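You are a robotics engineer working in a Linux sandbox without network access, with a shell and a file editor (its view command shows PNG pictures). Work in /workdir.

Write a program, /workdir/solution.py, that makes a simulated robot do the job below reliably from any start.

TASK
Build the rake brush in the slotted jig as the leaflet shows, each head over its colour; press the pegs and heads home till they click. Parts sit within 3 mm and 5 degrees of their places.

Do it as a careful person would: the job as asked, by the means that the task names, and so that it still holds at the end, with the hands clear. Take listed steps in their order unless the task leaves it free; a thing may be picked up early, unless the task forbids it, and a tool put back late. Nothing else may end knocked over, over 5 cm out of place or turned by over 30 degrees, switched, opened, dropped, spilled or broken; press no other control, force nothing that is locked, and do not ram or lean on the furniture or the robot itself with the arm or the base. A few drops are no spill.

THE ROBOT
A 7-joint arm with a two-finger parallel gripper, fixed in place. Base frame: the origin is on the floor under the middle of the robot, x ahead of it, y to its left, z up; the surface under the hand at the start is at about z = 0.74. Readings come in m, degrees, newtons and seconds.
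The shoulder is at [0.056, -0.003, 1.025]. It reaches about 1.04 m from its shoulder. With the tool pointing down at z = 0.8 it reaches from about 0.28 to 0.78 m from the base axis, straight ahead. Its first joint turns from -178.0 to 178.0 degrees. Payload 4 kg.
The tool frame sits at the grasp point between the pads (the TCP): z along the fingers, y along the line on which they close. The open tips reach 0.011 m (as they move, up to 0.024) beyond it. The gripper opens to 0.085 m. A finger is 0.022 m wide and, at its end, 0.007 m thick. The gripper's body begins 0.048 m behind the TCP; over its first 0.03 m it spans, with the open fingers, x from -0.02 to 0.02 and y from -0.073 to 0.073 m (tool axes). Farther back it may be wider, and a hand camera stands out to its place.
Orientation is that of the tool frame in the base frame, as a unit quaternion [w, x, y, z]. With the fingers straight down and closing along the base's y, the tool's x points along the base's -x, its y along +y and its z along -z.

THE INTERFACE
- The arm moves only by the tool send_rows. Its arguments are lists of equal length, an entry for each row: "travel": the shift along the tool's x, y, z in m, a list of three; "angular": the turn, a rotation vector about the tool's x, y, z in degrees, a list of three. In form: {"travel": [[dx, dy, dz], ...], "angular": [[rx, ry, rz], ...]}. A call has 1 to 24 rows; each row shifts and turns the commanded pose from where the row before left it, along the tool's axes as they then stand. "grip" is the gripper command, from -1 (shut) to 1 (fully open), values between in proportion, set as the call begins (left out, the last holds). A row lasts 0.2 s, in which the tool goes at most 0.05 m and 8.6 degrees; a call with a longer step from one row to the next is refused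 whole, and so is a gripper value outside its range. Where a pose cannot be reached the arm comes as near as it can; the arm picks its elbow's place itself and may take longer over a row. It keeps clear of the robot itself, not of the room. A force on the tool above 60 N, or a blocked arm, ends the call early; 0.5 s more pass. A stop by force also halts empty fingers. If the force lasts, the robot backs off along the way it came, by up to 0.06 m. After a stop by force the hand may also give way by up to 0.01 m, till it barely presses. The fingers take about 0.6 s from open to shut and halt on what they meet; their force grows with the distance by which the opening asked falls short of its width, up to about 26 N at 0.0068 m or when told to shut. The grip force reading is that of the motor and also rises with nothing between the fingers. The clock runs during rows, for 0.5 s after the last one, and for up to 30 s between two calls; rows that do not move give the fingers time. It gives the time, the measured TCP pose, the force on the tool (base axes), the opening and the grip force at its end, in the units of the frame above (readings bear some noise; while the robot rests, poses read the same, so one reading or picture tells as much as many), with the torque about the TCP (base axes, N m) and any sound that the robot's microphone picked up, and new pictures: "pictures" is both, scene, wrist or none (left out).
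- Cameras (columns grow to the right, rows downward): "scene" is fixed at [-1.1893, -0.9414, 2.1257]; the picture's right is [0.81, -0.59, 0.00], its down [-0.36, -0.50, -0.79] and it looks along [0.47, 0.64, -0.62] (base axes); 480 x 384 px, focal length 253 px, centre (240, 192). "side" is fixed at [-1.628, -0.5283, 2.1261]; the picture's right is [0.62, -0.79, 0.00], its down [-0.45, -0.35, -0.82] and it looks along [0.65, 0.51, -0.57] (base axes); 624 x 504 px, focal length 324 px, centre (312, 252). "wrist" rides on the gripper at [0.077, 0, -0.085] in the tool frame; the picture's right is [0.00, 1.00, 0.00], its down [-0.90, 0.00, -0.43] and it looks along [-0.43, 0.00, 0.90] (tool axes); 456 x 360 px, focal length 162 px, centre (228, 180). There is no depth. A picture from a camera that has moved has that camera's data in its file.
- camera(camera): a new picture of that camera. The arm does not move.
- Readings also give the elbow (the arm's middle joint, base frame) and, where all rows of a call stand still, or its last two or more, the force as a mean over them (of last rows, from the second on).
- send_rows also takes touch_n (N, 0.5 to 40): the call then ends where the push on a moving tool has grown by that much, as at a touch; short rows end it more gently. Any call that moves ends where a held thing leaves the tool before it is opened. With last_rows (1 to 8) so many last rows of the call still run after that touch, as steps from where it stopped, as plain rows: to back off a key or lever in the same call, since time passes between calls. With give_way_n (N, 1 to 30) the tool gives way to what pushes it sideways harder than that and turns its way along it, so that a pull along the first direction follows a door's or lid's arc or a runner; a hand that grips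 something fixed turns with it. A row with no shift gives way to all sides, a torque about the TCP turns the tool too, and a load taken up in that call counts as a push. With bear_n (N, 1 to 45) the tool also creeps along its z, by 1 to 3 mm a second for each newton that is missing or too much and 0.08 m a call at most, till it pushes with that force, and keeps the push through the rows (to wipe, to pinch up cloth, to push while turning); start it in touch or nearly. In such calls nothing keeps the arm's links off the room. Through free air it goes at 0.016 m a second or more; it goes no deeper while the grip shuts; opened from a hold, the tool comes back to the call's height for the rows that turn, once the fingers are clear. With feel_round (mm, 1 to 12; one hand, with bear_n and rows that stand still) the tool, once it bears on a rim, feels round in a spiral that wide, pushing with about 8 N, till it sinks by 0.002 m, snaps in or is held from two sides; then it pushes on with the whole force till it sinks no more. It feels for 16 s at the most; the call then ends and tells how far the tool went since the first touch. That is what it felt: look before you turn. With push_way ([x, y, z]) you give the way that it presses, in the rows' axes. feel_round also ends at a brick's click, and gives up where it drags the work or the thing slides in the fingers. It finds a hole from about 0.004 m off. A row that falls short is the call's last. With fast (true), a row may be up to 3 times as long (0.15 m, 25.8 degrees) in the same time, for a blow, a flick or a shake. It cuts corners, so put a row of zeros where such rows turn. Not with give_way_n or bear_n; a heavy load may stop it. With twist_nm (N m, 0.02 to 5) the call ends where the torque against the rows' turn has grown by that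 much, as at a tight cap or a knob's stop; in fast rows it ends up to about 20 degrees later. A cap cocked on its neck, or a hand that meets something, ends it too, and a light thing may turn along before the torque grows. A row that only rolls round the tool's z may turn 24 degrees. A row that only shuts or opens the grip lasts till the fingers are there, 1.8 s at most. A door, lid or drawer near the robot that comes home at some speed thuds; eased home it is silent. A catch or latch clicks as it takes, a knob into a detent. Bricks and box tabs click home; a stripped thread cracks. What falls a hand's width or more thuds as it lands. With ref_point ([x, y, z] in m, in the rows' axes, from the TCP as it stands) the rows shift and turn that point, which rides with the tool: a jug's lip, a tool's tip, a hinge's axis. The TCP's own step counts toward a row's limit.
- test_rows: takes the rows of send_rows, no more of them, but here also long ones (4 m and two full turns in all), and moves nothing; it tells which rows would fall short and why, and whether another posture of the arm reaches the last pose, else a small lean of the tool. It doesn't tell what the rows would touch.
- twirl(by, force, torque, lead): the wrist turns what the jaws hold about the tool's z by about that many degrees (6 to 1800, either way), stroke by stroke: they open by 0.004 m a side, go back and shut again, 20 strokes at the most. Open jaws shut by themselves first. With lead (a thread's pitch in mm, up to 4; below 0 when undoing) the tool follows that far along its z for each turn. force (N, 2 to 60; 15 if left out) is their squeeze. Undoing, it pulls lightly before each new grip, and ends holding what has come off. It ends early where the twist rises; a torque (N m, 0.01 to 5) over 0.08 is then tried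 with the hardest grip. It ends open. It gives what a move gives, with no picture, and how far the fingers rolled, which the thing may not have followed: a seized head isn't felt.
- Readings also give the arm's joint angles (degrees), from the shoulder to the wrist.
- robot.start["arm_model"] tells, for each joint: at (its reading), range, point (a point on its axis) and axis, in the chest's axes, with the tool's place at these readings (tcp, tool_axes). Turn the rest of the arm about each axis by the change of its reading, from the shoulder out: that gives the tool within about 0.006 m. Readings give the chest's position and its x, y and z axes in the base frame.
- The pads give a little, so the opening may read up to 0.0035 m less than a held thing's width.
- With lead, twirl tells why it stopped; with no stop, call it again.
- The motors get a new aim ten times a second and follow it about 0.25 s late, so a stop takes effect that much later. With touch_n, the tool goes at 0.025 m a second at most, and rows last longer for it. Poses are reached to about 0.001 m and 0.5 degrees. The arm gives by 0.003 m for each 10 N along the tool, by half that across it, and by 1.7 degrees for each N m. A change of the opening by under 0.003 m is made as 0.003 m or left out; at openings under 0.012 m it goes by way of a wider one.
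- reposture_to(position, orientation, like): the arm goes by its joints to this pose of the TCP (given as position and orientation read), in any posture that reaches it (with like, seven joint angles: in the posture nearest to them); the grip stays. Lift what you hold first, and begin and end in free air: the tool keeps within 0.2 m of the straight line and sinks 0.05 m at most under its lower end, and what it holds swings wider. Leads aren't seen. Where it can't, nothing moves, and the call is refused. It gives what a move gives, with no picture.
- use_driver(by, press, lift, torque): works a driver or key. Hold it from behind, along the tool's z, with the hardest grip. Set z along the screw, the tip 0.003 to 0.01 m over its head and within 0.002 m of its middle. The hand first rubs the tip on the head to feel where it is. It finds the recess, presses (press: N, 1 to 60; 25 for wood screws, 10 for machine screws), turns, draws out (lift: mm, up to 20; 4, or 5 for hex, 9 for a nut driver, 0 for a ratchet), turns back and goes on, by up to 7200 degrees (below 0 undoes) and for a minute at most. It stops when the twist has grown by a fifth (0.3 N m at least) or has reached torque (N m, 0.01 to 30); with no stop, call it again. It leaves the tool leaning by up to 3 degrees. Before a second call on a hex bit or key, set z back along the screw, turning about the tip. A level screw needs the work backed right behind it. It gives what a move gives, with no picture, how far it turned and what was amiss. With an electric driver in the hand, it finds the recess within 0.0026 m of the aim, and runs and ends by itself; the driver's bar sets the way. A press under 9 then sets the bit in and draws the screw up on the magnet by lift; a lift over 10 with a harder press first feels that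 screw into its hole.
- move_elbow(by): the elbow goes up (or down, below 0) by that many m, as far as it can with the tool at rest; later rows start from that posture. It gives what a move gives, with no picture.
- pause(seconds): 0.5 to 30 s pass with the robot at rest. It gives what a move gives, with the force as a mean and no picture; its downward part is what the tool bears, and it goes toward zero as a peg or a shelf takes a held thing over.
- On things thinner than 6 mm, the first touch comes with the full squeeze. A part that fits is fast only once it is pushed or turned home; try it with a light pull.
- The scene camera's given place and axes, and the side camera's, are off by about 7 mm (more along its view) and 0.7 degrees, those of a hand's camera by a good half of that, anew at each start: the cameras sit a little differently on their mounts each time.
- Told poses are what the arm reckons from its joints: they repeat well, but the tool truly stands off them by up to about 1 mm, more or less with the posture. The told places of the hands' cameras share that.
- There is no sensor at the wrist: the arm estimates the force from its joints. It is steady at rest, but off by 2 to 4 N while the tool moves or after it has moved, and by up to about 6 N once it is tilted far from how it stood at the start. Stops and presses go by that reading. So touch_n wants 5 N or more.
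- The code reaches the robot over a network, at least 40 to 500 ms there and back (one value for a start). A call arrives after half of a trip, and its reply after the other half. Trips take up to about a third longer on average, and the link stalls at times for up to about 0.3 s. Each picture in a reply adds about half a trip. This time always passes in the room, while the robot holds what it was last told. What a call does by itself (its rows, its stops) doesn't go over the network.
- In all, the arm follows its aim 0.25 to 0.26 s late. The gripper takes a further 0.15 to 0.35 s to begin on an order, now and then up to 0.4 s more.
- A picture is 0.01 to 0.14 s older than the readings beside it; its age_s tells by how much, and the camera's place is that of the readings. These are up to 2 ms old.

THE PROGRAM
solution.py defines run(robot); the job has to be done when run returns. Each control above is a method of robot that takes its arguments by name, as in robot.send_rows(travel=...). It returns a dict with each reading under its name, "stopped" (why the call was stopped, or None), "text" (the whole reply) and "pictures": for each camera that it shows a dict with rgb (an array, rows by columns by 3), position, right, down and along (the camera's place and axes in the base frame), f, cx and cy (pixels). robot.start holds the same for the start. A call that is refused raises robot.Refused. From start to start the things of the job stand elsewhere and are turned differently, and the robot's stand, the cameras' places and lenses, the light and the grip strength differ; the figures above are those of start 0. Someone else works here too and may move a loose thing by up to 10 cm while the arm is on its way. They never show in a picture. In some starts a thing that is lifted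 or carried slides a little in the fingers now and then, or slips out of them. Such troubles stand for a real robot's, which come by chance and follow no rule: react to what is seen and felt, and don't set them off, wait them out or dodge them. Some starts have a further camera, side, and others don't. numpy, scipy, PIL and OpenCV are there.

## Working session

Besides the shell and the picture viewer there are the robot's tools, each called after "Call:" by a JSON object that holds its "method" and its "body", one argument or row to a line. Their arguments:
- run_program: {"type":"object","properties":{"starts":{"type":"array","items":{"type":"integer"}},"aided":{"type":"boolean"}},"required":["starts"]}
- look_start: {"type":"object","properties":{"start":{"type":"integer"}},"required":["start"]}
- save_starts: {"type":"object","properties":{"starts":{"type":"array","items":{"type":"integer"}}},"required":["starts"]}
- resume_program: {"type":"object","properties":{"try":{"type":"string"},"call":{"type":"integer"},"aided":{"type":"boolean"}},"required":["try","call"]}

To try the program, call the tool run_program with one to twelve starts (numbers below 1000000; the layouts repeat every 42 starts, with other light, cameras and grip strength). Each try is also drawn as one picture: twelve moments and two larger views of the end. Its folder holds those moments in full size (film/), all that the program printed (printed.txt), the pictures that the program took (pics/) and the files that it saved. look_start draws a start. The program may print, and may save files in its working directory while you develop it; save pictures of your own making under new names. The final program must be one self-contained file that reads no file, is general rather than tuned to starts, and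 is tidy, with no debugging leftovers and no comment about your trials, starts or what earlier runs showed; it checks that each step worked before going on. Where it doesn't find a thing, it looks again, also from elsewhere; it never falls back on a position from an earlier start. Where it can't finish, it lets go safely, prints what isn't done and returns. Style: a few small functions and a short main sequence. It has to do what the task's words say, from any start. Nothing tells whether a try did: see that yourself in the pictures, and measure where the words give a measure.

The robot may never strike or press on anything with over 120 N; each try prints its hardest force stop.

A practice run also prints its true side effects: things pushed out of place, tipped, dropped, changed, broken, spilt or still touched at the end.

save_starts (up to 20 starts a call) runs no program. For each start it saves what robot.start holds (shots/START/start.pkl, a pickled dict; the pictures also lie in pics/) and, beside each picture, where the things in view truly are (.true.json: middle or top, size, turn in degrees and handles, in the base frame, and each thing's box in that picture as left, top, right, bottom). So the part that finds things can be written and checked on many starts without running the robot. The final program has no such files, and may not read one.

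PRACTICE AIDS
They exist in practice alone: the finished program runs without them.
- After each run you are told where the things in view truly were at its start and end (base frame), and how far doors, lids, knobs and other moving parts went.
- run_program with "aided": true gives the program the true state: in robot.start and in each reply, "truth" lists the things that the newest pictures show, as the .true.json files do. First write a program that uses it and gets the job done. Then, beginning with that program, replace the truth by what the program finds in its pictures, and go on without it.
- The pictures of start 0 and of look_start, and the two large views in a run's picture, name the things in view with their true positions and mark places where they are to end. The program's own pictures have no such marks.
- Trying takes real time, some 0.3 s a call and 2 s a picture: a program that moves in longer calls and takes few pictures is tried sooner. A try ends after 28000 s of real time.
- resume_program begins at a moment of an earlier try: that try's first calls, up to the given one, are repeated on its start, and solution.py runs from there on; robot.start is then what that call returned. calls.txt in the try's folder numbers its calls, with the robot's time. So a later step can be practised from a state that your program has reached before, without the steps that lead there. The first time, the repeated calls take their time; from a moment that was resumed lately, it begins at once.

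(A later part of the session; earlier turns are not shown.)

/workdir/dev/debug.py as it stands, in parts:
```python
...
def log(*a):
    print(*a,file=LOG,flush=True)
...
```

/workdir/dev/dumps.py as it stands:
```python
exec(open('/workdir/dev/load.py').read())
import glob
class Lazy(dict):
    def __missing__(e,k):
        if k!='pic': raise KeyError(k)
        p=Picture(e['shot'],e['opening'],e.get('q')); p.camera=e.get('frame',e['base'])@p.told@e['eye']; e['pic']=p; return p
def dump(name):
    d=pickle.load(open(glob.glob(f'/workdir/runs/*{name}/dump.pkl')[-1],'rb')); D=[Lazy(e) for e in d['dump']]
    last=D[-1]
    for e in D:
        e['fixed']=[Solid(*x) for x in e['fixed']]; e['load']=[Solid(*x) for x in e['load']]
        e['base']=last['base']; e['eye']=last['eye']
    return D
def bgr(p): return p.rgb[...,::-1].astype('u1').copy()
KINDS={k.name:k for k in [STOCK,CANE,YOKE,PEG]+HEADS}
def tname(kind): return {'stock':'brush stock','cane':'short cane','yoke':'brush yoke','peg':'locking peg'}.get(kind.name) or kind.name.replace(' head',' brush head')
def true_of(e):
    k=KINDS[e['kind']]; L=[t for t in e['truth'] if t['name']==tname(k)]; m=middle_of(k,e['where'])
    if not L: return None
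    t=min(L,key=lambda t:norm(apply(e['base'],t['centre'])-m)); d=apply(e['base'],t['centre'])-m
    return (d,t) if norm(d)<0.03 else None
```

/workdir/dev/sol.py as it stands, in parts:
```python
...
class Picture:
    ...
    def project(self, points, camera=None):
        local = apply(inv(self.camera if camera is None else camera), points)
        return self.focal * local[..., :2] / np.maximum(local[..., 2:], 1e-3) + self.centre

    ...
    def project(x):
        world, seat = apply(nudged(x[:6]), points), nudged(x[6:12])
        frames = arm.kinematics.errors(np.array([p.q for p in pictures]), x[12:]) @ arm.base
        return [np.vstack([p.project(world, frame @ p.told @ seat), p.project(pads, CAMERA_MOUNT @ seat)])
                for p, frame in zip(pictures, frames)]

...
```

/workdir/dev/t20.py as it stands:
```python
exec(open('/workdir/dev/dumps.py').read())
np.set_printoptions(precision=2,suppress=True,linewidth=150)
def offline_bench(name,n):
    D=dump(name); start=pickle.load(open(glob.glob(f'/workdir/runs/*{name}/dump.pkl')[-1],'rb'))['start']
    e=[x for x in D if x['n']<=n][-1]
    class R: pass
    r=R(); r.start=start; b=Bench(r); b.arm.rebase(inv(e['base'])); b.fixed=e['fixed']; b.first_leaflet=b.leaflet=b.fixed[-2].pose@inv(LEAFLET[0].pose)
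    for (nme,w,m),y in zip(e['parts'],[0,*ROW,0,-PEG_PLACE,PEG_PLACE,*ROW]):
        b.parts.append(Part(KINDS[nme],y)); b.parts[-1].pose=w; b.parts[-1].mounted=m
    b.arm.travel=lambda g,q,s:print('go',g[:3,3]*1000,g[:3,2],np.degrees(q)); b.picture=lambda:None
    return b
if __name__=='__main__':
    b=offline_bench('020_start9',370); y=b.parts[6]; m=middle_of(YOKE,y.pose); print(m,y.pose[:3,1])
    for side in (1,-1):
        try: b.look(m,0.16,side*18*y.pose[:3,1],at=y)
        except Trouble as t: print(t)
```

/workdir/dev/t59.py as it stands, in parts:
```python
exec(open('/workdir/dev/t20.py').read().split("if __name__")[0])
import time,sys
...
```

```bash
cd /workdir/dev; cat t47.py | head -30; timeout 100 python t47.py | tail -50; cat > t60.py <<'E'
exec(open('/workdir/dev/t20.py').read().split("if __name__")[0])
import sys
D=dump(sys.argv[1]); want=eval(sys.argv[2]); out=[]
for n,c in want:
    e=min(D,key=lambda e:abs(e['n']-n)); p=e['pic']; u,v=p.project(np.array(c)/1000.)
    z=3; im=cv2.warpAffine(e['shot']['rgb'][...,::-1].copy(),np.array([[z,0,228-z*u],[0,z,180-z*v]]),(456,360),flags=cv2.INTER_CUBIC)
    im=np.clip(im*(110/max(np.median(im),1)),0,255).astype('u1'); cv2.putText(im,str(e['n']),(5,20),0,.7,(0,255,255),2); out.append(im)
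while len(out)%3: out.append(0*out[0])
cv2.imwrite('/tmp/z.png',np.vstack([np.hstack(out[i:i+3]) for i in range(0,len(out),3)]))
E
grep -n 'located peg' -B3 ../runs/045_start421/log.txt | grep 'send' | awk '{print $2}' | tr '\n' ' '; awk '/pick cost 2.6 w13/{f=1} f' ../runs/045_start421/log.txt | cut -c1-120 | head -52
```

```text
import re,glob
for f in sorted(glob.glob('/workdir/runs/0[23]*_start*/log.txt')):
    L=open(f).read().split('\n')
    for i,l in enumerate(L):
        if l.startswith('!!') and ('left the tool' in l or 'slipped' in l):
            pk=max(j for j in range(i) if 'pick cost' in L[j]); 
            g=next((j for j in range(pk,i) if "'grip': -1.0" in L[j]),pk)
            t=lambda s:int(re.search(r' t(\d+)',s)[1])
            kind=next((re.sub(r' *(located|held) ','',x).split()[0] for x in L[i::-1] if 'located' in x or ' held ' in x and '#' not in x),'')
            nxt=next((x for x in L[i:] if 'located '+kind in x),'')
            print(f.split('/')[3],kind,'dt',t(L[i-1])-t(L[g]),re.search(r'\[[^\]]*\] w',L[i-1])[0],'goal z',re.search(r'goal \[.*?, .*?, (.*?)\]',L[pk])[1],'->',(re.search(r'\[[^\]]*\]',nxt) or [''])[0],'thud' in L[i-1])
020_start4 !! dt 5 [-108.9, -78.1, 218.2] w goal z 153.0 ->  True
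021_start11 !! dt 8 [-109.6, -77.2, 234.8] w goal z 153.0 ->  True
021_start11 !! dt 12 [-16.5, -116.4, 259.6] w goal z 153.0 ->  True
021_start7 !! dt 4 [-111.0, -84.8, 86.4] w goal z 153.0 ->  False
022_start19 !! dt 17 [-76.5, 16.5, 417.8] w goal z 153.0 ->  True
024_start18 stock dt 1 [-124.0, 145.5, 60.9] w goal z 26.0 -> [-125.0, 147.0, 11.0] False
025_start19 !! dt 13 [-50.5, 40.5, 226.0] w goal z 153.0 ->  True
025_start20 !! dt 5 [34.8, 53.9, 178.7] w goal z 102.0 ->  False
025_start21 !! dt 13 [-60.1, 82.9, 195.2] w goal z 113.0 ->  True
028_start22 !! dt 3 [16.6, 5.7, 189.3] w goal z 102.0 ->  False
028_start23 !! dt 6 [21.7, 66.1, 93.3] w goal z 10.0 ->  False
028_start24 stock dt 15 [-16.7, -0.1, 109.3] w goal z 26.0 -> [-137.0, 175.0, 11.0] False
028_start26 !! dt 5 [-82.3, -219.4, 227.7] w goal z 153.0 ->  True
031_start42 !! dt 17 [-119.8, 17.0, 71.7] w goal z 7.0 ->  False
031_start44 hemp dt 20 [-149.7, -180.1, 27.9] w goal z 10.0 -> [57.0, -71.0, 9.0] False
031_start44 !! dt 18 [-70.6, 50.8, 198.3] w goal z 153.0 ->  True
031_start47 !! dt 20 [-57.6, 83.9, 190.1] w goal z 113.0 ->  True
031_start51 !! dt 4 [87.3, 30.4, 112.7] w goal z 7.0 ->  False
031_start51 pine dt 17 [0.4, 41.3, 212.8] w goal z 153.0 -> [-134.0, -260.0, 9.0] False
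035_start26 !! dt 6 [-133.3, -57.3, 140.0] w goal z 153.0 ->  True
036_start46 cane dt 1 [63.7, 230.9, 108.2] w goal z 102.0 ->  False
036_start89 stock dt 17 [-16.5, 0.1, 105.8] w goal z 26.0 -> [-86.0, 160.0, 11.0] False
036_start89 !! dt 6 [-72.7, -31.8, 179.5] w goal z 123.0 ->  True
036_start89 !! dt 9 [-132.8, -3.2, 104.9] w goal z 113.0 ->  False
036_start89 !! dt 4 [-110.2, -239.9, 155.8] w goal z 153.0 ->  True
036_start90 !! dt 4 [-86.9, 168.7, 115.5] w goal z 26.0 ->  True
036_start90 peg dt 1 [-174.7, -29.5, 63.7] w goal z 113.0 -> [-153.0, -66.0, 6.0] False
036_start90 !! dt 5 [-53.1, -174.1, 185.1] w goal z 153.0 ->  False
037_start62 !! dt 4 [37.8, 108.2, 179.7] w goal z 102.0 ->  False
037_start62 !! dt 4 [-121.7, 63.6, 182.4] w goal z 113.0 ->  True
037_start62 !! dt 6 [-105.1, 94.3, 82.9] w goal z 153.0 ->  False
038_start65 !! dt 4 [58.0, 67.9, 95.6] w goal z 10.0 ->  False
038_start66 !! dt 6 [-65.4, -84.4, 233.3] w goal z 153.0 ->  True
038_start68 peg dt 14 [-125.7, 211.1, 33.5] w goal z 7.0 -> [-121.0, 90.0, 7.0] False
038_start84 stock dt 16 [-18.7, -0.4, 109.6] w goal z 26.0 -> [-113.0, 116.0, 11.0] False
038_start84 cane dt 1 [63.4, 190.5, 108.4] w goal z 102.0 ->  False
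038_start84 !! dt 9 [-86.6, -55.6, 87.8] w goal z 10.0 ->  True
039_start136 !! dt 7 [-27.9, 220.7, 62.2] w goal z 7.0 ->  False
039_start136 !! dt 7 [-64.7, -25.5, 176.0] w goal z 153.0 ->  True
039_start136 !! dt 3 [-114.5, -248.4, 62.9] w goal z 153.0 ->  False
039_start136 !! dt 3 [-117.5, -144.9, 63.1] w goal z 153.0 ->  False
#49 #289 #333 #373 #406 #442 #476 #510 #546 #581 #602 #719 #752   pick cost 2.6 w13/30 [-119.0, 64.0, 27.0] z [-0.01  0.71 -0.71] goal [0.0, 66.0, 113.0] put z [-0.   -0.71 -0.71]
   #603 t1416 send {'grip': -0.29} [-96.7, 167.1, 78.4] w29.6 [-1.4, -1.4, 1.2]  
   #604 t1417 repo  [-97.1, 167.1, 91.9] w29.6 [-0.4, -1.5, 0.7]  
   #605 t1419 repo  [-108.2, 114.9, 92.0] w29.6 [-0.7, -1.8, 1.7]  
   #606 t1421 repo  [-118.7, 63.5, 91.6] w29.6 [-1.6, -1.7, 1.8]  
   #607 t1422 repo  [-119.0, 63.9, 61.6] w29.6 [-0.9, -2.6, 2.0]  
   #608 t1424 send {'touch_n': 7} [-118.7, 63.6, 26.2] w29.6 [-1.5, -2.7, 2.7]  
   #609 t1425 send {'grip': -1.0} [-119.0, 63.8, 26.5] w12.8 [-1.3, -2.3, 2.6]  
   #610 t1426 send  [-119.7, 63.7, 61.8] w12.8 [-0.8, -2.7, 1.9]  
   #611 t1427 repo  [-169.7, 63.3, 61.1] w12.8 [-0.0, -2.3, 1.3]  
   #612 t1430 repo  [-109.7, 74.3, 130.4] w12.8 [-1.4, -1.2, 1.2]  
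   #613 t1433 repo  [-50.0, 86.1, 200.0] w12.8 [-0.4, 0.8, 2.0]  
   #614 t1434 repo  [-0.4, 85.6, 199.9] w12.8 [-0.6, 0.1, 1.9]  
   #615 t1435 send {'touch_n': 7} [-0.2, 85.8, 185.9] w12.8 [-0.1, -0.4, 3.8]  
   #616 t1436 send  [-0.3, 86.0, 182.8] w12.8 [0.4, 0.1, 3.5]  
   #617 t1437 send  [-0.2, 86.4, 180.8] w12.8 [0.1, 0.4, 5.3]  
   #618 t1438 send  [-0.1, 86.7, 179.5] w12.8 [-0.2, 0.7, 6.3]  
   #619 t1438 send  [0.2, 86.3, 179.3] w12.8 [-0.5, 0.7, 8.2]  
   #620 t1439 send  [-0.6, 86.2, 179.2] w12.8 [0.2, 0.7, 8.4]  
   #621 t1440 send  [-1.0, 85.9, 180.9] w12.8 [0.6, 0.5, 2.1]  
   #622 t1441 send  [-1.0, 85.6, 179.0] w12.8 [0.9, 0.5, 6.5]  
   #623 t1441 send  [0.3, 85.1, 178.9] w12.8 [-0.4, 0.8, 6.4]  
   #624 t1442 send  [0.2, 85.0, 181.0] w12.8 [0.2, -0.1, 1.4]  
   #625 t1443 send  [0.7, 84.2, 178.3] w12.8 [-0.0, -0.2, 6.3]  
   #626 t1444 send  [1.3, 84.6, 178.2] w12.8 [-1.3, -0.6, 7.7]  
   #627 t1444 send  [1.1, 85.9, 180.0] w12.8 [-0.2, -0.2, 1.9]  
   #628 t1445 send  [1.4, 85.5, 177.8] w12.8 [-0.5, -0.5, 7.1]  
   #629 t1446 send  [1.5, 85.5, 177.7] w12.8 [-0.4, -0.5, 7.2]  
   #630 t1447 send  [1.1, 84.6, 177.2] w12.8 [0.2, -0.6, 6.8]  
   #631 t1447 send  [0.5, 84.8, 179.1] w12.8 [-0.3, -0.9, 1.9]  
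   #632 t1448 send  [0.8, 84.4, 176.4] w12.8 [-0.2, -1.0, 6.8]  
   #633 t1449 send  [1.0, 83.9, 176.1] w12.8 [-0.3, -1.0, 7.0]  
   #634 t1450 send  [0.4, 83.0, 175.5] w12.8 [0.3, -0.6, 6.6]  
   #635 t1450 send  [-0.2, 84.5, 177.3] w12.8 [-0.0, -0.4, 1.5]  
   #636 t1451 send  [0.2, 84.2, 172.1] w12.8 [-0.0, -0.2, 2.2]  
   #637 t1453 send {'touch_n': 7} [0.4, 85.3, 162.2] w12.8 [-0.8, 2.2, 5.7]  
  enter True calls 23 off [0.4, -0.7, 2.0]
   #638 t1454 send  [0.2, 85.6, 160.4] w12.8 [-0.7, 2.6, 6.2]  
   #639 t1455 send  [0.6, 85.1, 159.3] w12.8 [-0.4, 2.5, 6.4]  
   #640 t1456 send  [0.6, 85.1, 157.3] w12.8 [-0.4, 2.4, 6.8]  
   #641 t1456 send  [0.5, 85.6, 156.3] w12.8 [0.0, 2.3, 7.1]  
   #642 t1457 send  [0.8, 86.1, 155.9] w12.8 [-0.8, 3.8, 10.3]  
   #643 t1458 send  [0.6, 85.5, 156.6] w12.8 [-0.5, 0.6, 3.8]  
   #644 t1459 send {'grip': -0.49} [0.6, 85.6, 155.5] w22.0 [-0.2, 0.0, 1.9]  
   #645 t1460 send  [0.9, 114.3, 184.7] w22.0 [0.2, -0.0, 1.3]  
   #646 t1462 send  [0.3, 114.5, 225.2] w22.0 [0.4, -0.8, 0.9]  
  press peg
   #647 t1463 send {'grip': -1.0} [0.3, 114.5, 224.9] w0.0 [0.6, -0.8, 0.8]  
   #648 t1465 repo  [-0.4, 66.1, 231.3] w0.0 [-0.8, -1.2, 1.4]  
   #649 t1468 send {'touch_n': 6} [0.4, 65.7, 171.2] w0.0 [0.1, -0.9, 2.2]  
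   #650 t1469 send  [0.2, 66.0, 169.8] w0.0 [0.1, -0.7, 3.0]  
   #651 t1470 send  [0.4, 66.0, 169.0] w0.0 [0.1, -0.4, 5.0]  
```

```bash
cd /workdir/dev; timeout 300 python t60.py 045_start421 "[(371,(-18,77,6)),(373,(-18,77,6)),(406,(-18,77,6)),(600,(-119,91,6)),(602,(-119,91,6)),(676,(0,66,130)),(678,(0,66,130)),(683,(-23,-15,52)),(685,(-23,-15,52))]"; awk '/#651 /{f=1} f' ../runs/045_start421/log.txt | cut -c1-120 | head -12; grep -n 'fit peg' ../runs/045_start421/log.txt | sed -n '18,40p' | cut -c1-70| tr '\n' ' '
```

```text
   #651 t1470 send  [0.4, 66.0, 169.0] w0.0 [0.1, -0.4, 5.0]  
   #652 t1471 send  [0.5, 66.4, 168.6] w0.0 [0.3, 0.1, 7.3]  
   #653 t1472 send  [0.9, 66.1, 168.1] w0.0 [0.1, 0.3, 9.7]  
   #654 t1473 send  [1.3, 66.6, 167.7] w0.0 [0.2, 1.0, 12.5]  
   #655 t1474 send  [0.9, 67.6, 167.2] w0.0 [0.1, 1.9, 13.5]  
   #656 t1475 send  [0.7, 67.3, 167.0] w0.0 [0.4, 2.1, 16.3]  
   #657 t1476 send  [1.4, 64.8, 168.0] w0.0 [-0.2, 2.0, 19.4]  
   #658 t1477 send  [0.9, 65.1, 167.8] w0.0 [0.8, 1.9, 21.8]  
   #659 t1478 send  [0.8, 65.4, 167.8] w0.0 [0.6, 1.8, 23.1]  
   #660 t1479 send  [0.9, 68.9, 166.2] w0.0 [0.4, 4.0, 24.7]  
   #661 t1480 send  [0.9, 68.9, 215.7] w0.0 [-0.6, -1.1, 0.7]  
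!! press_home the peg isn't in its place
766:    fit peg 0.71 [-49.0, 83.0, 6.0] 776:    fit peg 0.71 [-49.0, 83.0, 6.0] 803:    fit peg 0.71 [-119.0, 91.0, 6.0] 900:    fit peg 0.2 [-24.0, -12.0, 52.0] 901:    fit peg 0.19 [-24.0, -17.0, 52.0] 902:    fit peg 0.06 [4.0, 61.0, 6.0] 909:    fit peg 0.45 [-23.0, -16.0, 52.0] 910:    fit peg 0.45 [-23.0, -16.0, 52.0] 911:    fit peg 0.38 [-22.0, -32.0, 52.0] 912:    fit peg 0.39 [-23.0, -18.0, 52.0] 955:    fit peg 0.26 [-25.0, -13.0, 52.0] 956:    fit peg 0.14 [-25.0, -18.0, 52.0] 957:    fit peg -0.3 [-19.0, -29.0, 14.0] 966:    fit peg 0.47 [-23.0, -16.0, 52.0] 1008:    fit peg 0.23 [-26.0, -13.0, 52.0] 1009:    fit peg 0.04 [2.0, 61.0, 6.0] 1010:    fit peg -0.22 [-20.0, -27.0, 13.0] 1019:    fit peg 0.45 [-23.0, -15.0, 53.0] 1059:    fit peg 0.24 [-25.0, -13.0, 52.0] 1060:    fit peg 0.28 [36.0, -3.0, 11.0] 1061:    fit peg 0.06 [6.0, 62.0, 6.0] 1068:    fit peg 0.13 [40.0, -4.0, 12.0] 1069:    fit peg 0.63 [-22.0, -13.0, 53.0] 
```

View /tmp/z.png

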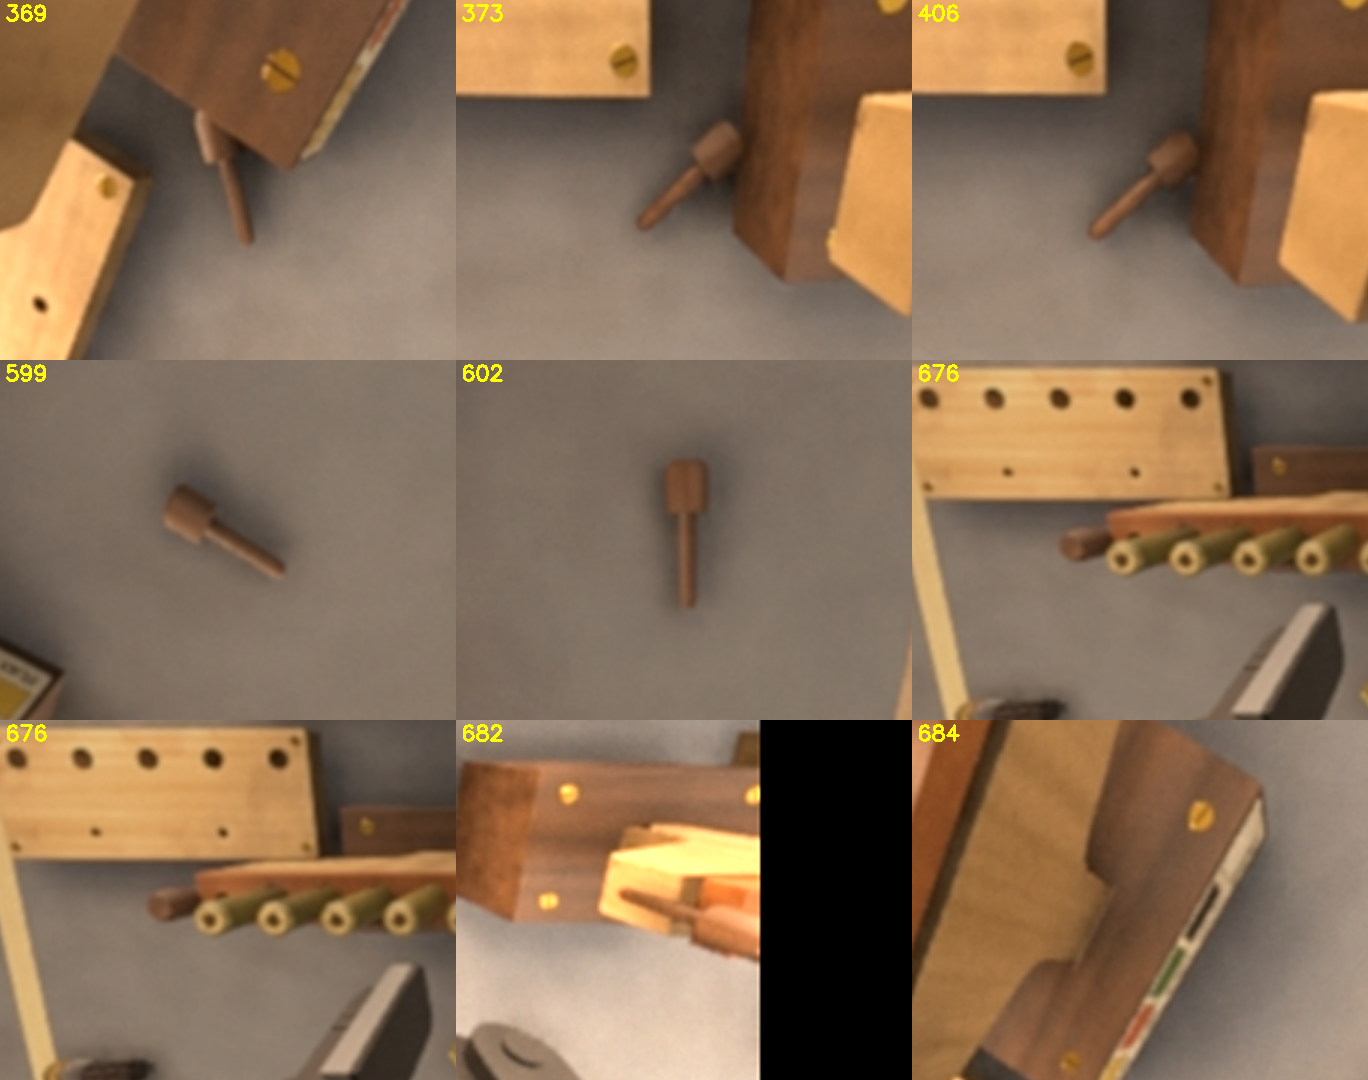

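```bash
cd /workdir/dev; cat > t61.py <<'E'
import re,glob,sys,collections
kindw=sys.argv[1]; tot=0; offs=[]
for f in sorted(glob.glob('/workdir/runs/03[5-9]_start*/log.txt')+glob.glob('/workdir/runs/04*_start*/log.txt')+glob.glob('/workdir/runs/031_start*/log.txt')):
    L=open(f).read().split('\n'); kind=None
    for i,l in enumerate(L):
        if l.startswith('== mount'): kind=l.split()[-1]
        m=re.match(r'  enter (\w+) calls (\d+) off (.*)',l)
        if m and kind==kindw:
            tot+=1; n=int(m[2]); offs.append(eval(m[3])[2])
            if n>int(sys.argv[2]) or m[1]=='False':
                rows=[x for x in L[:i] if x.startswith('   #')][-n:]
                P=[eval(re.search(r'(\[[^\]]*\]) w',x)[1]) for x in rows]
                pk=next(x for x in L[i::-1] if 'pick cost' in x)
                nxt=next((x for x in L[i:] if x.startswith(('!!','== '))),'')
                print(f.split('/')[3],m[1],n,m[3],pk[pk.index('put z'):],nxt[:30],'\n    ',' '.join('%.1f'%(p[2]-P[0][2]) for p in P[:48]))
print(tot,sorted(collections.Counter(round(o*2)/2 for o in offs).items()))
E
python t61.py peg 7; python t61.py head 8
```

```text
031_start42 True 8 [0.6, 1.2, 2.5] put z [ 0.35 -0.61 -0.71] == mount hemp head 
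     0.0 -13.6 -16.5 -19.8 -22.5 -25.8 -28.7 -37.4
031_start44 True 8 [0.3, -1.2, 2.4] put z [ 0.43  0.75 -0.5 ] == mount peg 
     0.0 -14.0 -17.0 -19.8 -22.2 -24.7 -27.7 -37.5
031_start44 True 8 [0.1, 0.2, 2.8] put z [ 0.35 -0.61 -0.71] == mount hemp head 
     0.0 -14.5 -17.8 -20.2 -23.6 -26.5 -28.7 -37.4
031_start47 True 8 [-0.0, 1.3, 2.3] put z [-0.   -0.92 -0.38] == mount hemp head 
     0.0 -14.5 -17.2 -20.4 -23.7 -26.5 -29.2 -37.9
031_start49 True 8 [0.4, 0.7, 2.5] put z [-0.   -0.71 -0.71] == mount hemp head 
     0.0 -13.8 -17.0 -20.2 -23.5 -26.0 -28.9 -37.6
031_start51 True 16 [-0.7, -1.4, 3.6] put z [-0.   -0.71 -0.71] == mount hemp head 
     0.0 -14.4 -17.7 -19.3 -19.9 -20.3 -20.6 -20.5 -20.7 -20.8 -20.7 -20.5 -20.6 -23.6 -26.3 -36.3
031_start52 True 8 [-0.3, -1.1, 3.8] put z [ 0.35  0.61 -0.71] == mount peg 
     0.0 -13.7 -16.8 -19.9 -23.2 -26.2 -28.8 -36.1
031_start52 True 8 [0.8, 1.2, 2.6] put z [ 0.35 -0.61 -0.71] == mount hemp head 
     0.0 -14.3 -17.4 -20.6 -23.3 -26.2 -28.5 -37.5
036_start50 True 8 [0.3, -1.3, 3.1] put z [ 0.35  0.61 -0.71] == mount peg 
     0.0 -14.1 -17.1 -19.5 -22.2 -24.5 -27.2 -36.7
036_start50 True 11 [-0.9, 0.7, 4.4] put z [ 0.35 -0.61 -0.71] == mount hemp head 
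     0.0 -14.1 -17.0 -19.2 -20.1 -20.3 -18.0 -22.7 -25.6 -28.9 -35.5
036_start54 True 8 [0.7, 0.4, 2.7] put z [ 0.35 -0.61 -0.71] == mount hemp head 
     0.0 -14.3 -17.7 -20.6 -23.0 -25.7 -28.2 -37.2
036_start89 True 19 [3.0, 0.4, 8.1] put z [ 0.35  0.61 -0.71] == mount peg 
     0.0 -14.6 -17.1 -19.7 -22.1 -23.5 -23.9 -24.4 -22.6 -24.2 -24.5 -22.2 -24.5 -24.8 -22.7 -24.9 -25.4 -28.6 -32.1
036_start89 True 8 [0.2, 0.9, 2.7] put z [ 0.35 -0.61 -0.71] == mount hemp head 
     0.0 -14.6 -17.7 -20.8 -24.1 -26.7 -29.3 -37.8
037_start58 True 18 [0.1, -0.8, 1.5] put z [ 0.3  -0.53 -0.79] !! mount the peg didn't go in 
     0.0 -13.8 -17.3 -19.6 -20.9 -21.1 -21.3 -19.4 -21.8 -22.2 -20.5 -23.4 -23.8 -24.2 -22.0 -25.8 -26.9 -38.4
037_start58 True 8 [0.3, 0.8, 3.0] put z [ 0.35 -0.61 -0.71] == mount hemp head 
     0.0 -14.0 -16.8 -19.9 -22.9 -26.0 -28.7 -36.9
037_start61 True 8 [0.8, 0.5, 2.6] put z [-0.   -0.92 -0.38] == mount hemp head 
     0.0 -14.2 -17.5 -20.5 -23.7 -26.7 -29.1 -37.6
037_start62 True 8 [0.5, -1.3, 3.4] put z [ 0.35  0.61 -0.71] == mount peg 
     0.0 -13.7 -16.3 -18.9 -21.8 -24.5 -27.3 -36.4
038_start64 True 8 [-0.1, -1.2, 2.4] put z [ 0.46  0.8  -0.38] == mount peg 
     0.0 -14.2 -16.7 -19.1 -22.5 -26.0 -28.8 -37.9
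038_start65 True 8 [0.2, 1.0, 3.3] put z [-0.   -0.92 -0.38] == mount hemp head 
     0.0 -13.8 -16.9 -19.6 -22.8 -25.8 -28.2 -36.3
038_start66 True 8 [0.1, -1.7, 2.4] put z [ 0.35  0.61 -0.71] == mount peg 
     0.0 -13.8 -16.9 -20.5 -23.8 -26.5 -28.9 -37.6
038_start66 True 8 [0.4, 1.3, 4.1] put z [-0.   -0.71 -0.71] == mount hemp head 
     0.0 -14.4 -17.9 -20.8 -23.3 -26.6 -28.1 -36.2
038_start67 True 8 [0.8, 1.0, 2.4] put z [ 0.35 -0.61 -0.71] == mount hemp head 
     0.0 -14.0 -17.1 -20.1 -23.2 -26.1 -28.7 -37.6
038_start69 True 8 [0.6, -1.4, 2.4] put z [ 0.46  0.8  -0.38] == mount peg 
     0.0 -14.1 -17.5 -20.9 -24.0 -26.4 -28.7 -37.6
038_start70 True 8 [0.2, 1.3, 2.7] put z [ 0.35 -0.61 -0.71] == mount hemp head 
     0.0 -14.4 -17.5 -20.5 -23.7 -26.8 -29.0 -37.6
038_start84 True 8 [0.4, -1.0, 2.6] put z [ 0.35  0.61 -0.71] == mount peg 
     0.0 -13.8 -16.9 -19.8 -23.1 -26.3 -29.5 -38.3
038_start84 True 8 [0.8, 1.4, 2.2] put z [ 0.35 -0.61 -0.71] == mount hemp head 
     0.0 -13.4 -16.4 -19.0 -21.4 -24.3 -26.9 -37.6
039_start128 True 8 [-0.1, -1.2, 3.4] put z [ 0.35  0.61 -0.71] == mount peg 
     0.0 -2.6 -4.9 -7.1 -9.3 -11.7 -14.0 -23.1
039_start128 True 8 [0.2, 1.4, 2.9] put z [ 0.46 -0.8  -0.38] == mount hemp head 
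     0.0 -2.3 -4.7 -7.1 -9.8 -12.2 -14.4 -23.8
039_start131 True 8 [0.5, -0.7, 2.5] put z [ 0.35  0.61 -0.71] == mount peg 
     0.0 -2.2 -4.8 -7.4 -9.7 -12.2 -15.1 -23.8
045_start421 True 23 [0.4, -0.7, 2.0] put z [-0.   -0.71 -0.71] !! press_home the peg isn't in 
     0.0 -3.1 -5.1 -6.4 -6.6 -6.7 -5.0 -6.9 -7.0 -4.9 -7.6 -7.7 -5.9 -8.1 -8.2 -8.7 -6.8 -9.5 -9.8 -10.4 -8.6 -13.8 -23.7
95 [(1.5, 1), (2.0, 3), (2.5, 39), (3.0, 36), (3.5, 9), (4.0, 2), (4.5, 3), (6.5, 1), (8.0, 1)]
031_start47 False 48 [0.8, 0.2, 13.9] put z [-0.   -0.92 -0.38] !! press_home the heather head 
     0.0 -14.5 -17.7 -20.7 -21.1 -21.4 -21.4 -21.7 -21.2 -21.3 -21.1 -21.2 -21.5 -21.6 -21.7 -21.7 -21.6 -21.3 -21.1 -21.0 -21.0 -21.2 -21.2 -21.3 -21.5 -21.5 -21.6 -21.7 -21.7 -21.7 -21.8 -21.8 -21.5 -21.4 -21.1 -21.3 -21.3 -21.0 -21.1 -21.0 -21.0 -21.1 -21.1 -21.2 -21.3 -21.5 -21.7 -21.5
031_start48 True 45 [2.7, 1.8, 8.5] put z [-0.   -0.71 -0.71] !! press_home the hemp head is 
     0.0 -14.6 -17.7 -19.5 -20.5 -20.4 -20.6 -20.5 -20.6 -21.0 -21.6 -21.7 -21.8 -21.8 -21.7 -22.0 -21.7 -21.7 -21.6 -21.7 -21.8 -21.7 -22.1 -22.0 -21.7 -21.8 -21.9 -22.1 -22.0 -21.7 -21.8 -21.7 -21.6 -21.8 -21.9 -22.2 -22.3 -22.5 -22.3 -22.2 -22.2 -23.9 -24.4 -25.2 -26.5
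031_start51 False 48 [-0.1, -0.2, 13.3] put z [-0.   -0.92 -0.38] == mount heather head 
     0.0 -14.5 -17.7 -21.0 -21.9 -22.1 -21.9 -22.1 -22.1 -22.1 -22.0 -22.1 -21.8 -21.9 -21.9 -21.7 -21.9 -21.8 -22.2 -22.0 -21.9 -22.2 -22.2 -22.2 -21.9 -22.0 -21.7 -21.8 -21.7 -21.8 -21.7 -22.0 -21.8 -21.8 -21.9 -22.0 -21.9 -21.8 -21.9 -21.9 -22.3 -22.4 -22.6 -22.4 -22.2 -22.1 -21.9 -22.0
031_start51 True 11 [2.8, -1.6, 6.3] put z [-0.   -0.92 -0.38] == mount rush head 
     0.0 -14.6 -18.0 -20.9 -22.7 -23.6 -24.3 -24.6 -24.8 -24.9 -28.7
031_start51 False 47 [0.1, -0.1, 17.8] put z [-0.   -0.92 -0.38] !! press_home the rush head is 
     0.0 -14.0 -16.6 -16.9 -16.8 -16.9 -16.9 -16.9 -16.8 -16.9 -17.0 -16.8 -16.9 -17.0 -16.9 -17.1 -17.1 -17.0 -17.0 -17.0 -16.8 -16.8 -16.9 -17.1 -16.9 -16.8 -17.1 -16.8 -17.0 -16.9 -17.0 -16.9 -17.0 -16.8 -17.0 -17.0 -16.7 -16.8 -16.9 -17.0 -17.0 -16.9 -16.7 -17.0 -16.9 -17.0 -16.8
031_start51 True 9 [0.0, -0.6, 5.6] put z [-0.   -0.71 -0.71] == mount pine head 
     0.0 -14.4 -16.7 -19.1 -21.8 -23.1 -24.1 -25.2 -29.7
031_start51 True 9 [0.3, -0.3, 5.4] put z [-0.   -0.92 -0.38] == mount flax head 
     0.0 -14.5 -16.6 -18.6 -21.4 -23.7 -25.3 -27.5 -30.3
031_start51 True 9 [0.4, 0.7, 5.0] put z [-0.   -0.92 -0.38]  
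     0.0 -14.0 -16.4 -19.3 -21.5 -23.5 -24.4 -25.3 -30.2
036_start43 True 14 [0.6, -1.0, 6.1] put z [-0.   -0.5  -0.87] == mount rush head 
     0.0 -13.8 -16.7 -20.1 -22.6 -24.1 -24.4 -25.0 -23.4 -24.9 -25.0 -23.5 -25.2 -29.1
036_start46 True 11 [0.7, -0.7, 5.9] put z [-0.   -0.79 -0.61] == mount heather head 
     0.0 -14.4 -17.8 -20.6 -22.8 -23.9 -24.4 -25.2 -23.3 -25.2 -29.2
036_start50 True 13 [1.0, -3.0, 4.6] put z [-0.   -0.92 -0.38] == mount heather head 
     0.0 -14.4 -17.2 -20.2 -20.9 -21.0 -19.3 -21.2 -21.4 -19.3 -23.4 -24.9 -30.3
036_start50 True 11 [-0.3, -1.7, 5.9] put z [-0.   -0.92 -0.38] == mount rush head 
     0.0 -14.3 -17.0 -19.6 -22.1 -24.2 -24.9 -25.4 -23.4 -25.4 -29.6
036_start50 True 11 [-0.3, -0.7, 7.1] put z [-0.   -0.79 -0.61] == mount pine head 
     0.0 -14.0 -17.2 -19.6 -22.8 -24.0 -24.6 -25.0 -23.3 -25.1 -28.1
036_start50 True 15 [1.3, -1.8, 4.5] put z [-0.   -0.92 -0.38] == mount flax head 
     0.0 -13.6 -16.6 -19.0 -20.7 -20.9 -21.0 -19.3 -20.9 -21.0 -19.1 -23.5 -24.7 -25.2 -30.4
036_start54 True 10 [0.3, -0.7, 5.2] put z [-0.   -0.92 -0.38] == mount heather head 
     0.0 -14.8 -18.2 -21.4 -23.6 -24.7 -25.6 -23.6 -25.7 -30.4
036_start54 True 98 [-0.4, -1.9, 5.7] put z [-0.   -0.5  -0.87] == mount rush head 
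     0.0 -14.3 -17.0 -19.7 -22.1 -23.2 -23.8 -22.0 -24.6 -24.6 -24.5 -22.3 -24.0 -24.4 -22.3 -24.4 -24.3 -22.5 -24.3 -24.4 -22.6 -24.4 -24.4 -22.6 -24.0 -24.5 -21.8 -23.9 -24.1 -22.1 -24.3 -24.4 -22.5 -24.1 -24.2 -22.3 -24.1 -24.5 -22.4 -24.4 -24.2 -22.4 -24.3 -24.6 -22.3 -24.3 -24.3 -22.2
036_start54 True 14 [3.0, -0.2, 6.4] put z [-0.   -0.5  -0.87] == mount pine head 
     0.0 -14.4 -17.5 -21.0 -23.0 -24.0 -24.7 -22.8 -24.9 -25.1 -23.2 -24.8 -25.2 -28.9
036_start55 True 10 [0.9, 0.0, 5.7] put z [-0.   -0.61 -0.79] == mount flax head 
     0.0 -15.0 -18.1 -21.6 -23.5 -24.6 -25.5 -23.6 -25.1 -29.4
036_start89 True 11 [-0.2, -0.8, 5.3] put z [-0.   -0.92 -0.38] == mount heather head 
     0.0 -13.9 -17.0 -19.9 -22.8 -24.3 -24.9 -25.6 -23.8 -25.8 -29.9
037_start57 True 13 [1.5, -1.2, 6.1] put z [-0.   -0.71 -0.71] == mount rush head 
     0.0 -14.4 -17.4 -18.7 -19.0 -19.0 -17.1 -19.1 -19.1 -17.5 -22.1 -23.4 -28.8
037_start58 True 9 [-0.6, -2.0, 5.5] put z [ 0.61 -0.   -0.79] == mount heather head 
     0.0 -14.6 -17.6 -19.7 -20.7 -21.1 -19.7 -23.4 -29.4
038_start68 True 36 [1.1, -3.0, 4.5] put z [-0.   -0.92 -0.38]  
     0.0 -14.6 -18.0 -20.1 -20.6 -21.1 -19.7 -21.0 -20.9 -19.7 -21.0 -20.9 -18.9 -20.8 -21.0 -19.3 -20.8 -20.8 -19.5 -20.9 -21.0 -19.7 -20.8 -20.6 -19.3 -20.9 -21.0 -19.6 -21.1 -21.0 -20.0 -21.2 -21.4 -20.0 -24.3 -30.6
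038_start70 True 12 [0.8, -2.5, 5.6] put z [-0.   -0.92 -0.38] == mount pine head 
     0.0 -14.2 -17.6 -20.1 -20.4 -20.5 -18.7 -20.6 -20.5 -18.6 -23.3 -29.4
038_start84 True 13 [-0.4, -2.3, 11.4] put z [-0.   -0.92 -0.38] !! mount the heather head didn 
     0.0 -14.0 -17.6 -17.8 -17.9 -16.4 -21.6 -22.8 -22.9 -23.2 -21.6 -23.3 -23.5
039_start135 True 11 [1.0, -1.0, 4.7] put z [-0.   -0.92 -0.38]  
     0.0 -2.7 -6.3 -6.7 -7.1 -4.8 -7.1 -7.2 -5.4 -9.6 -15.7
222 [(3.5, 1), (4.0, 4), (4.5, 41), (5.0, 70), (5.5, 75), (6.0, 16), (6.5, 5), (7.0, 2), (8.0, 2), (8.5, 2), (11.5, 1), (13.5, 1), (14.0, 1), (18.0, 1)]
```

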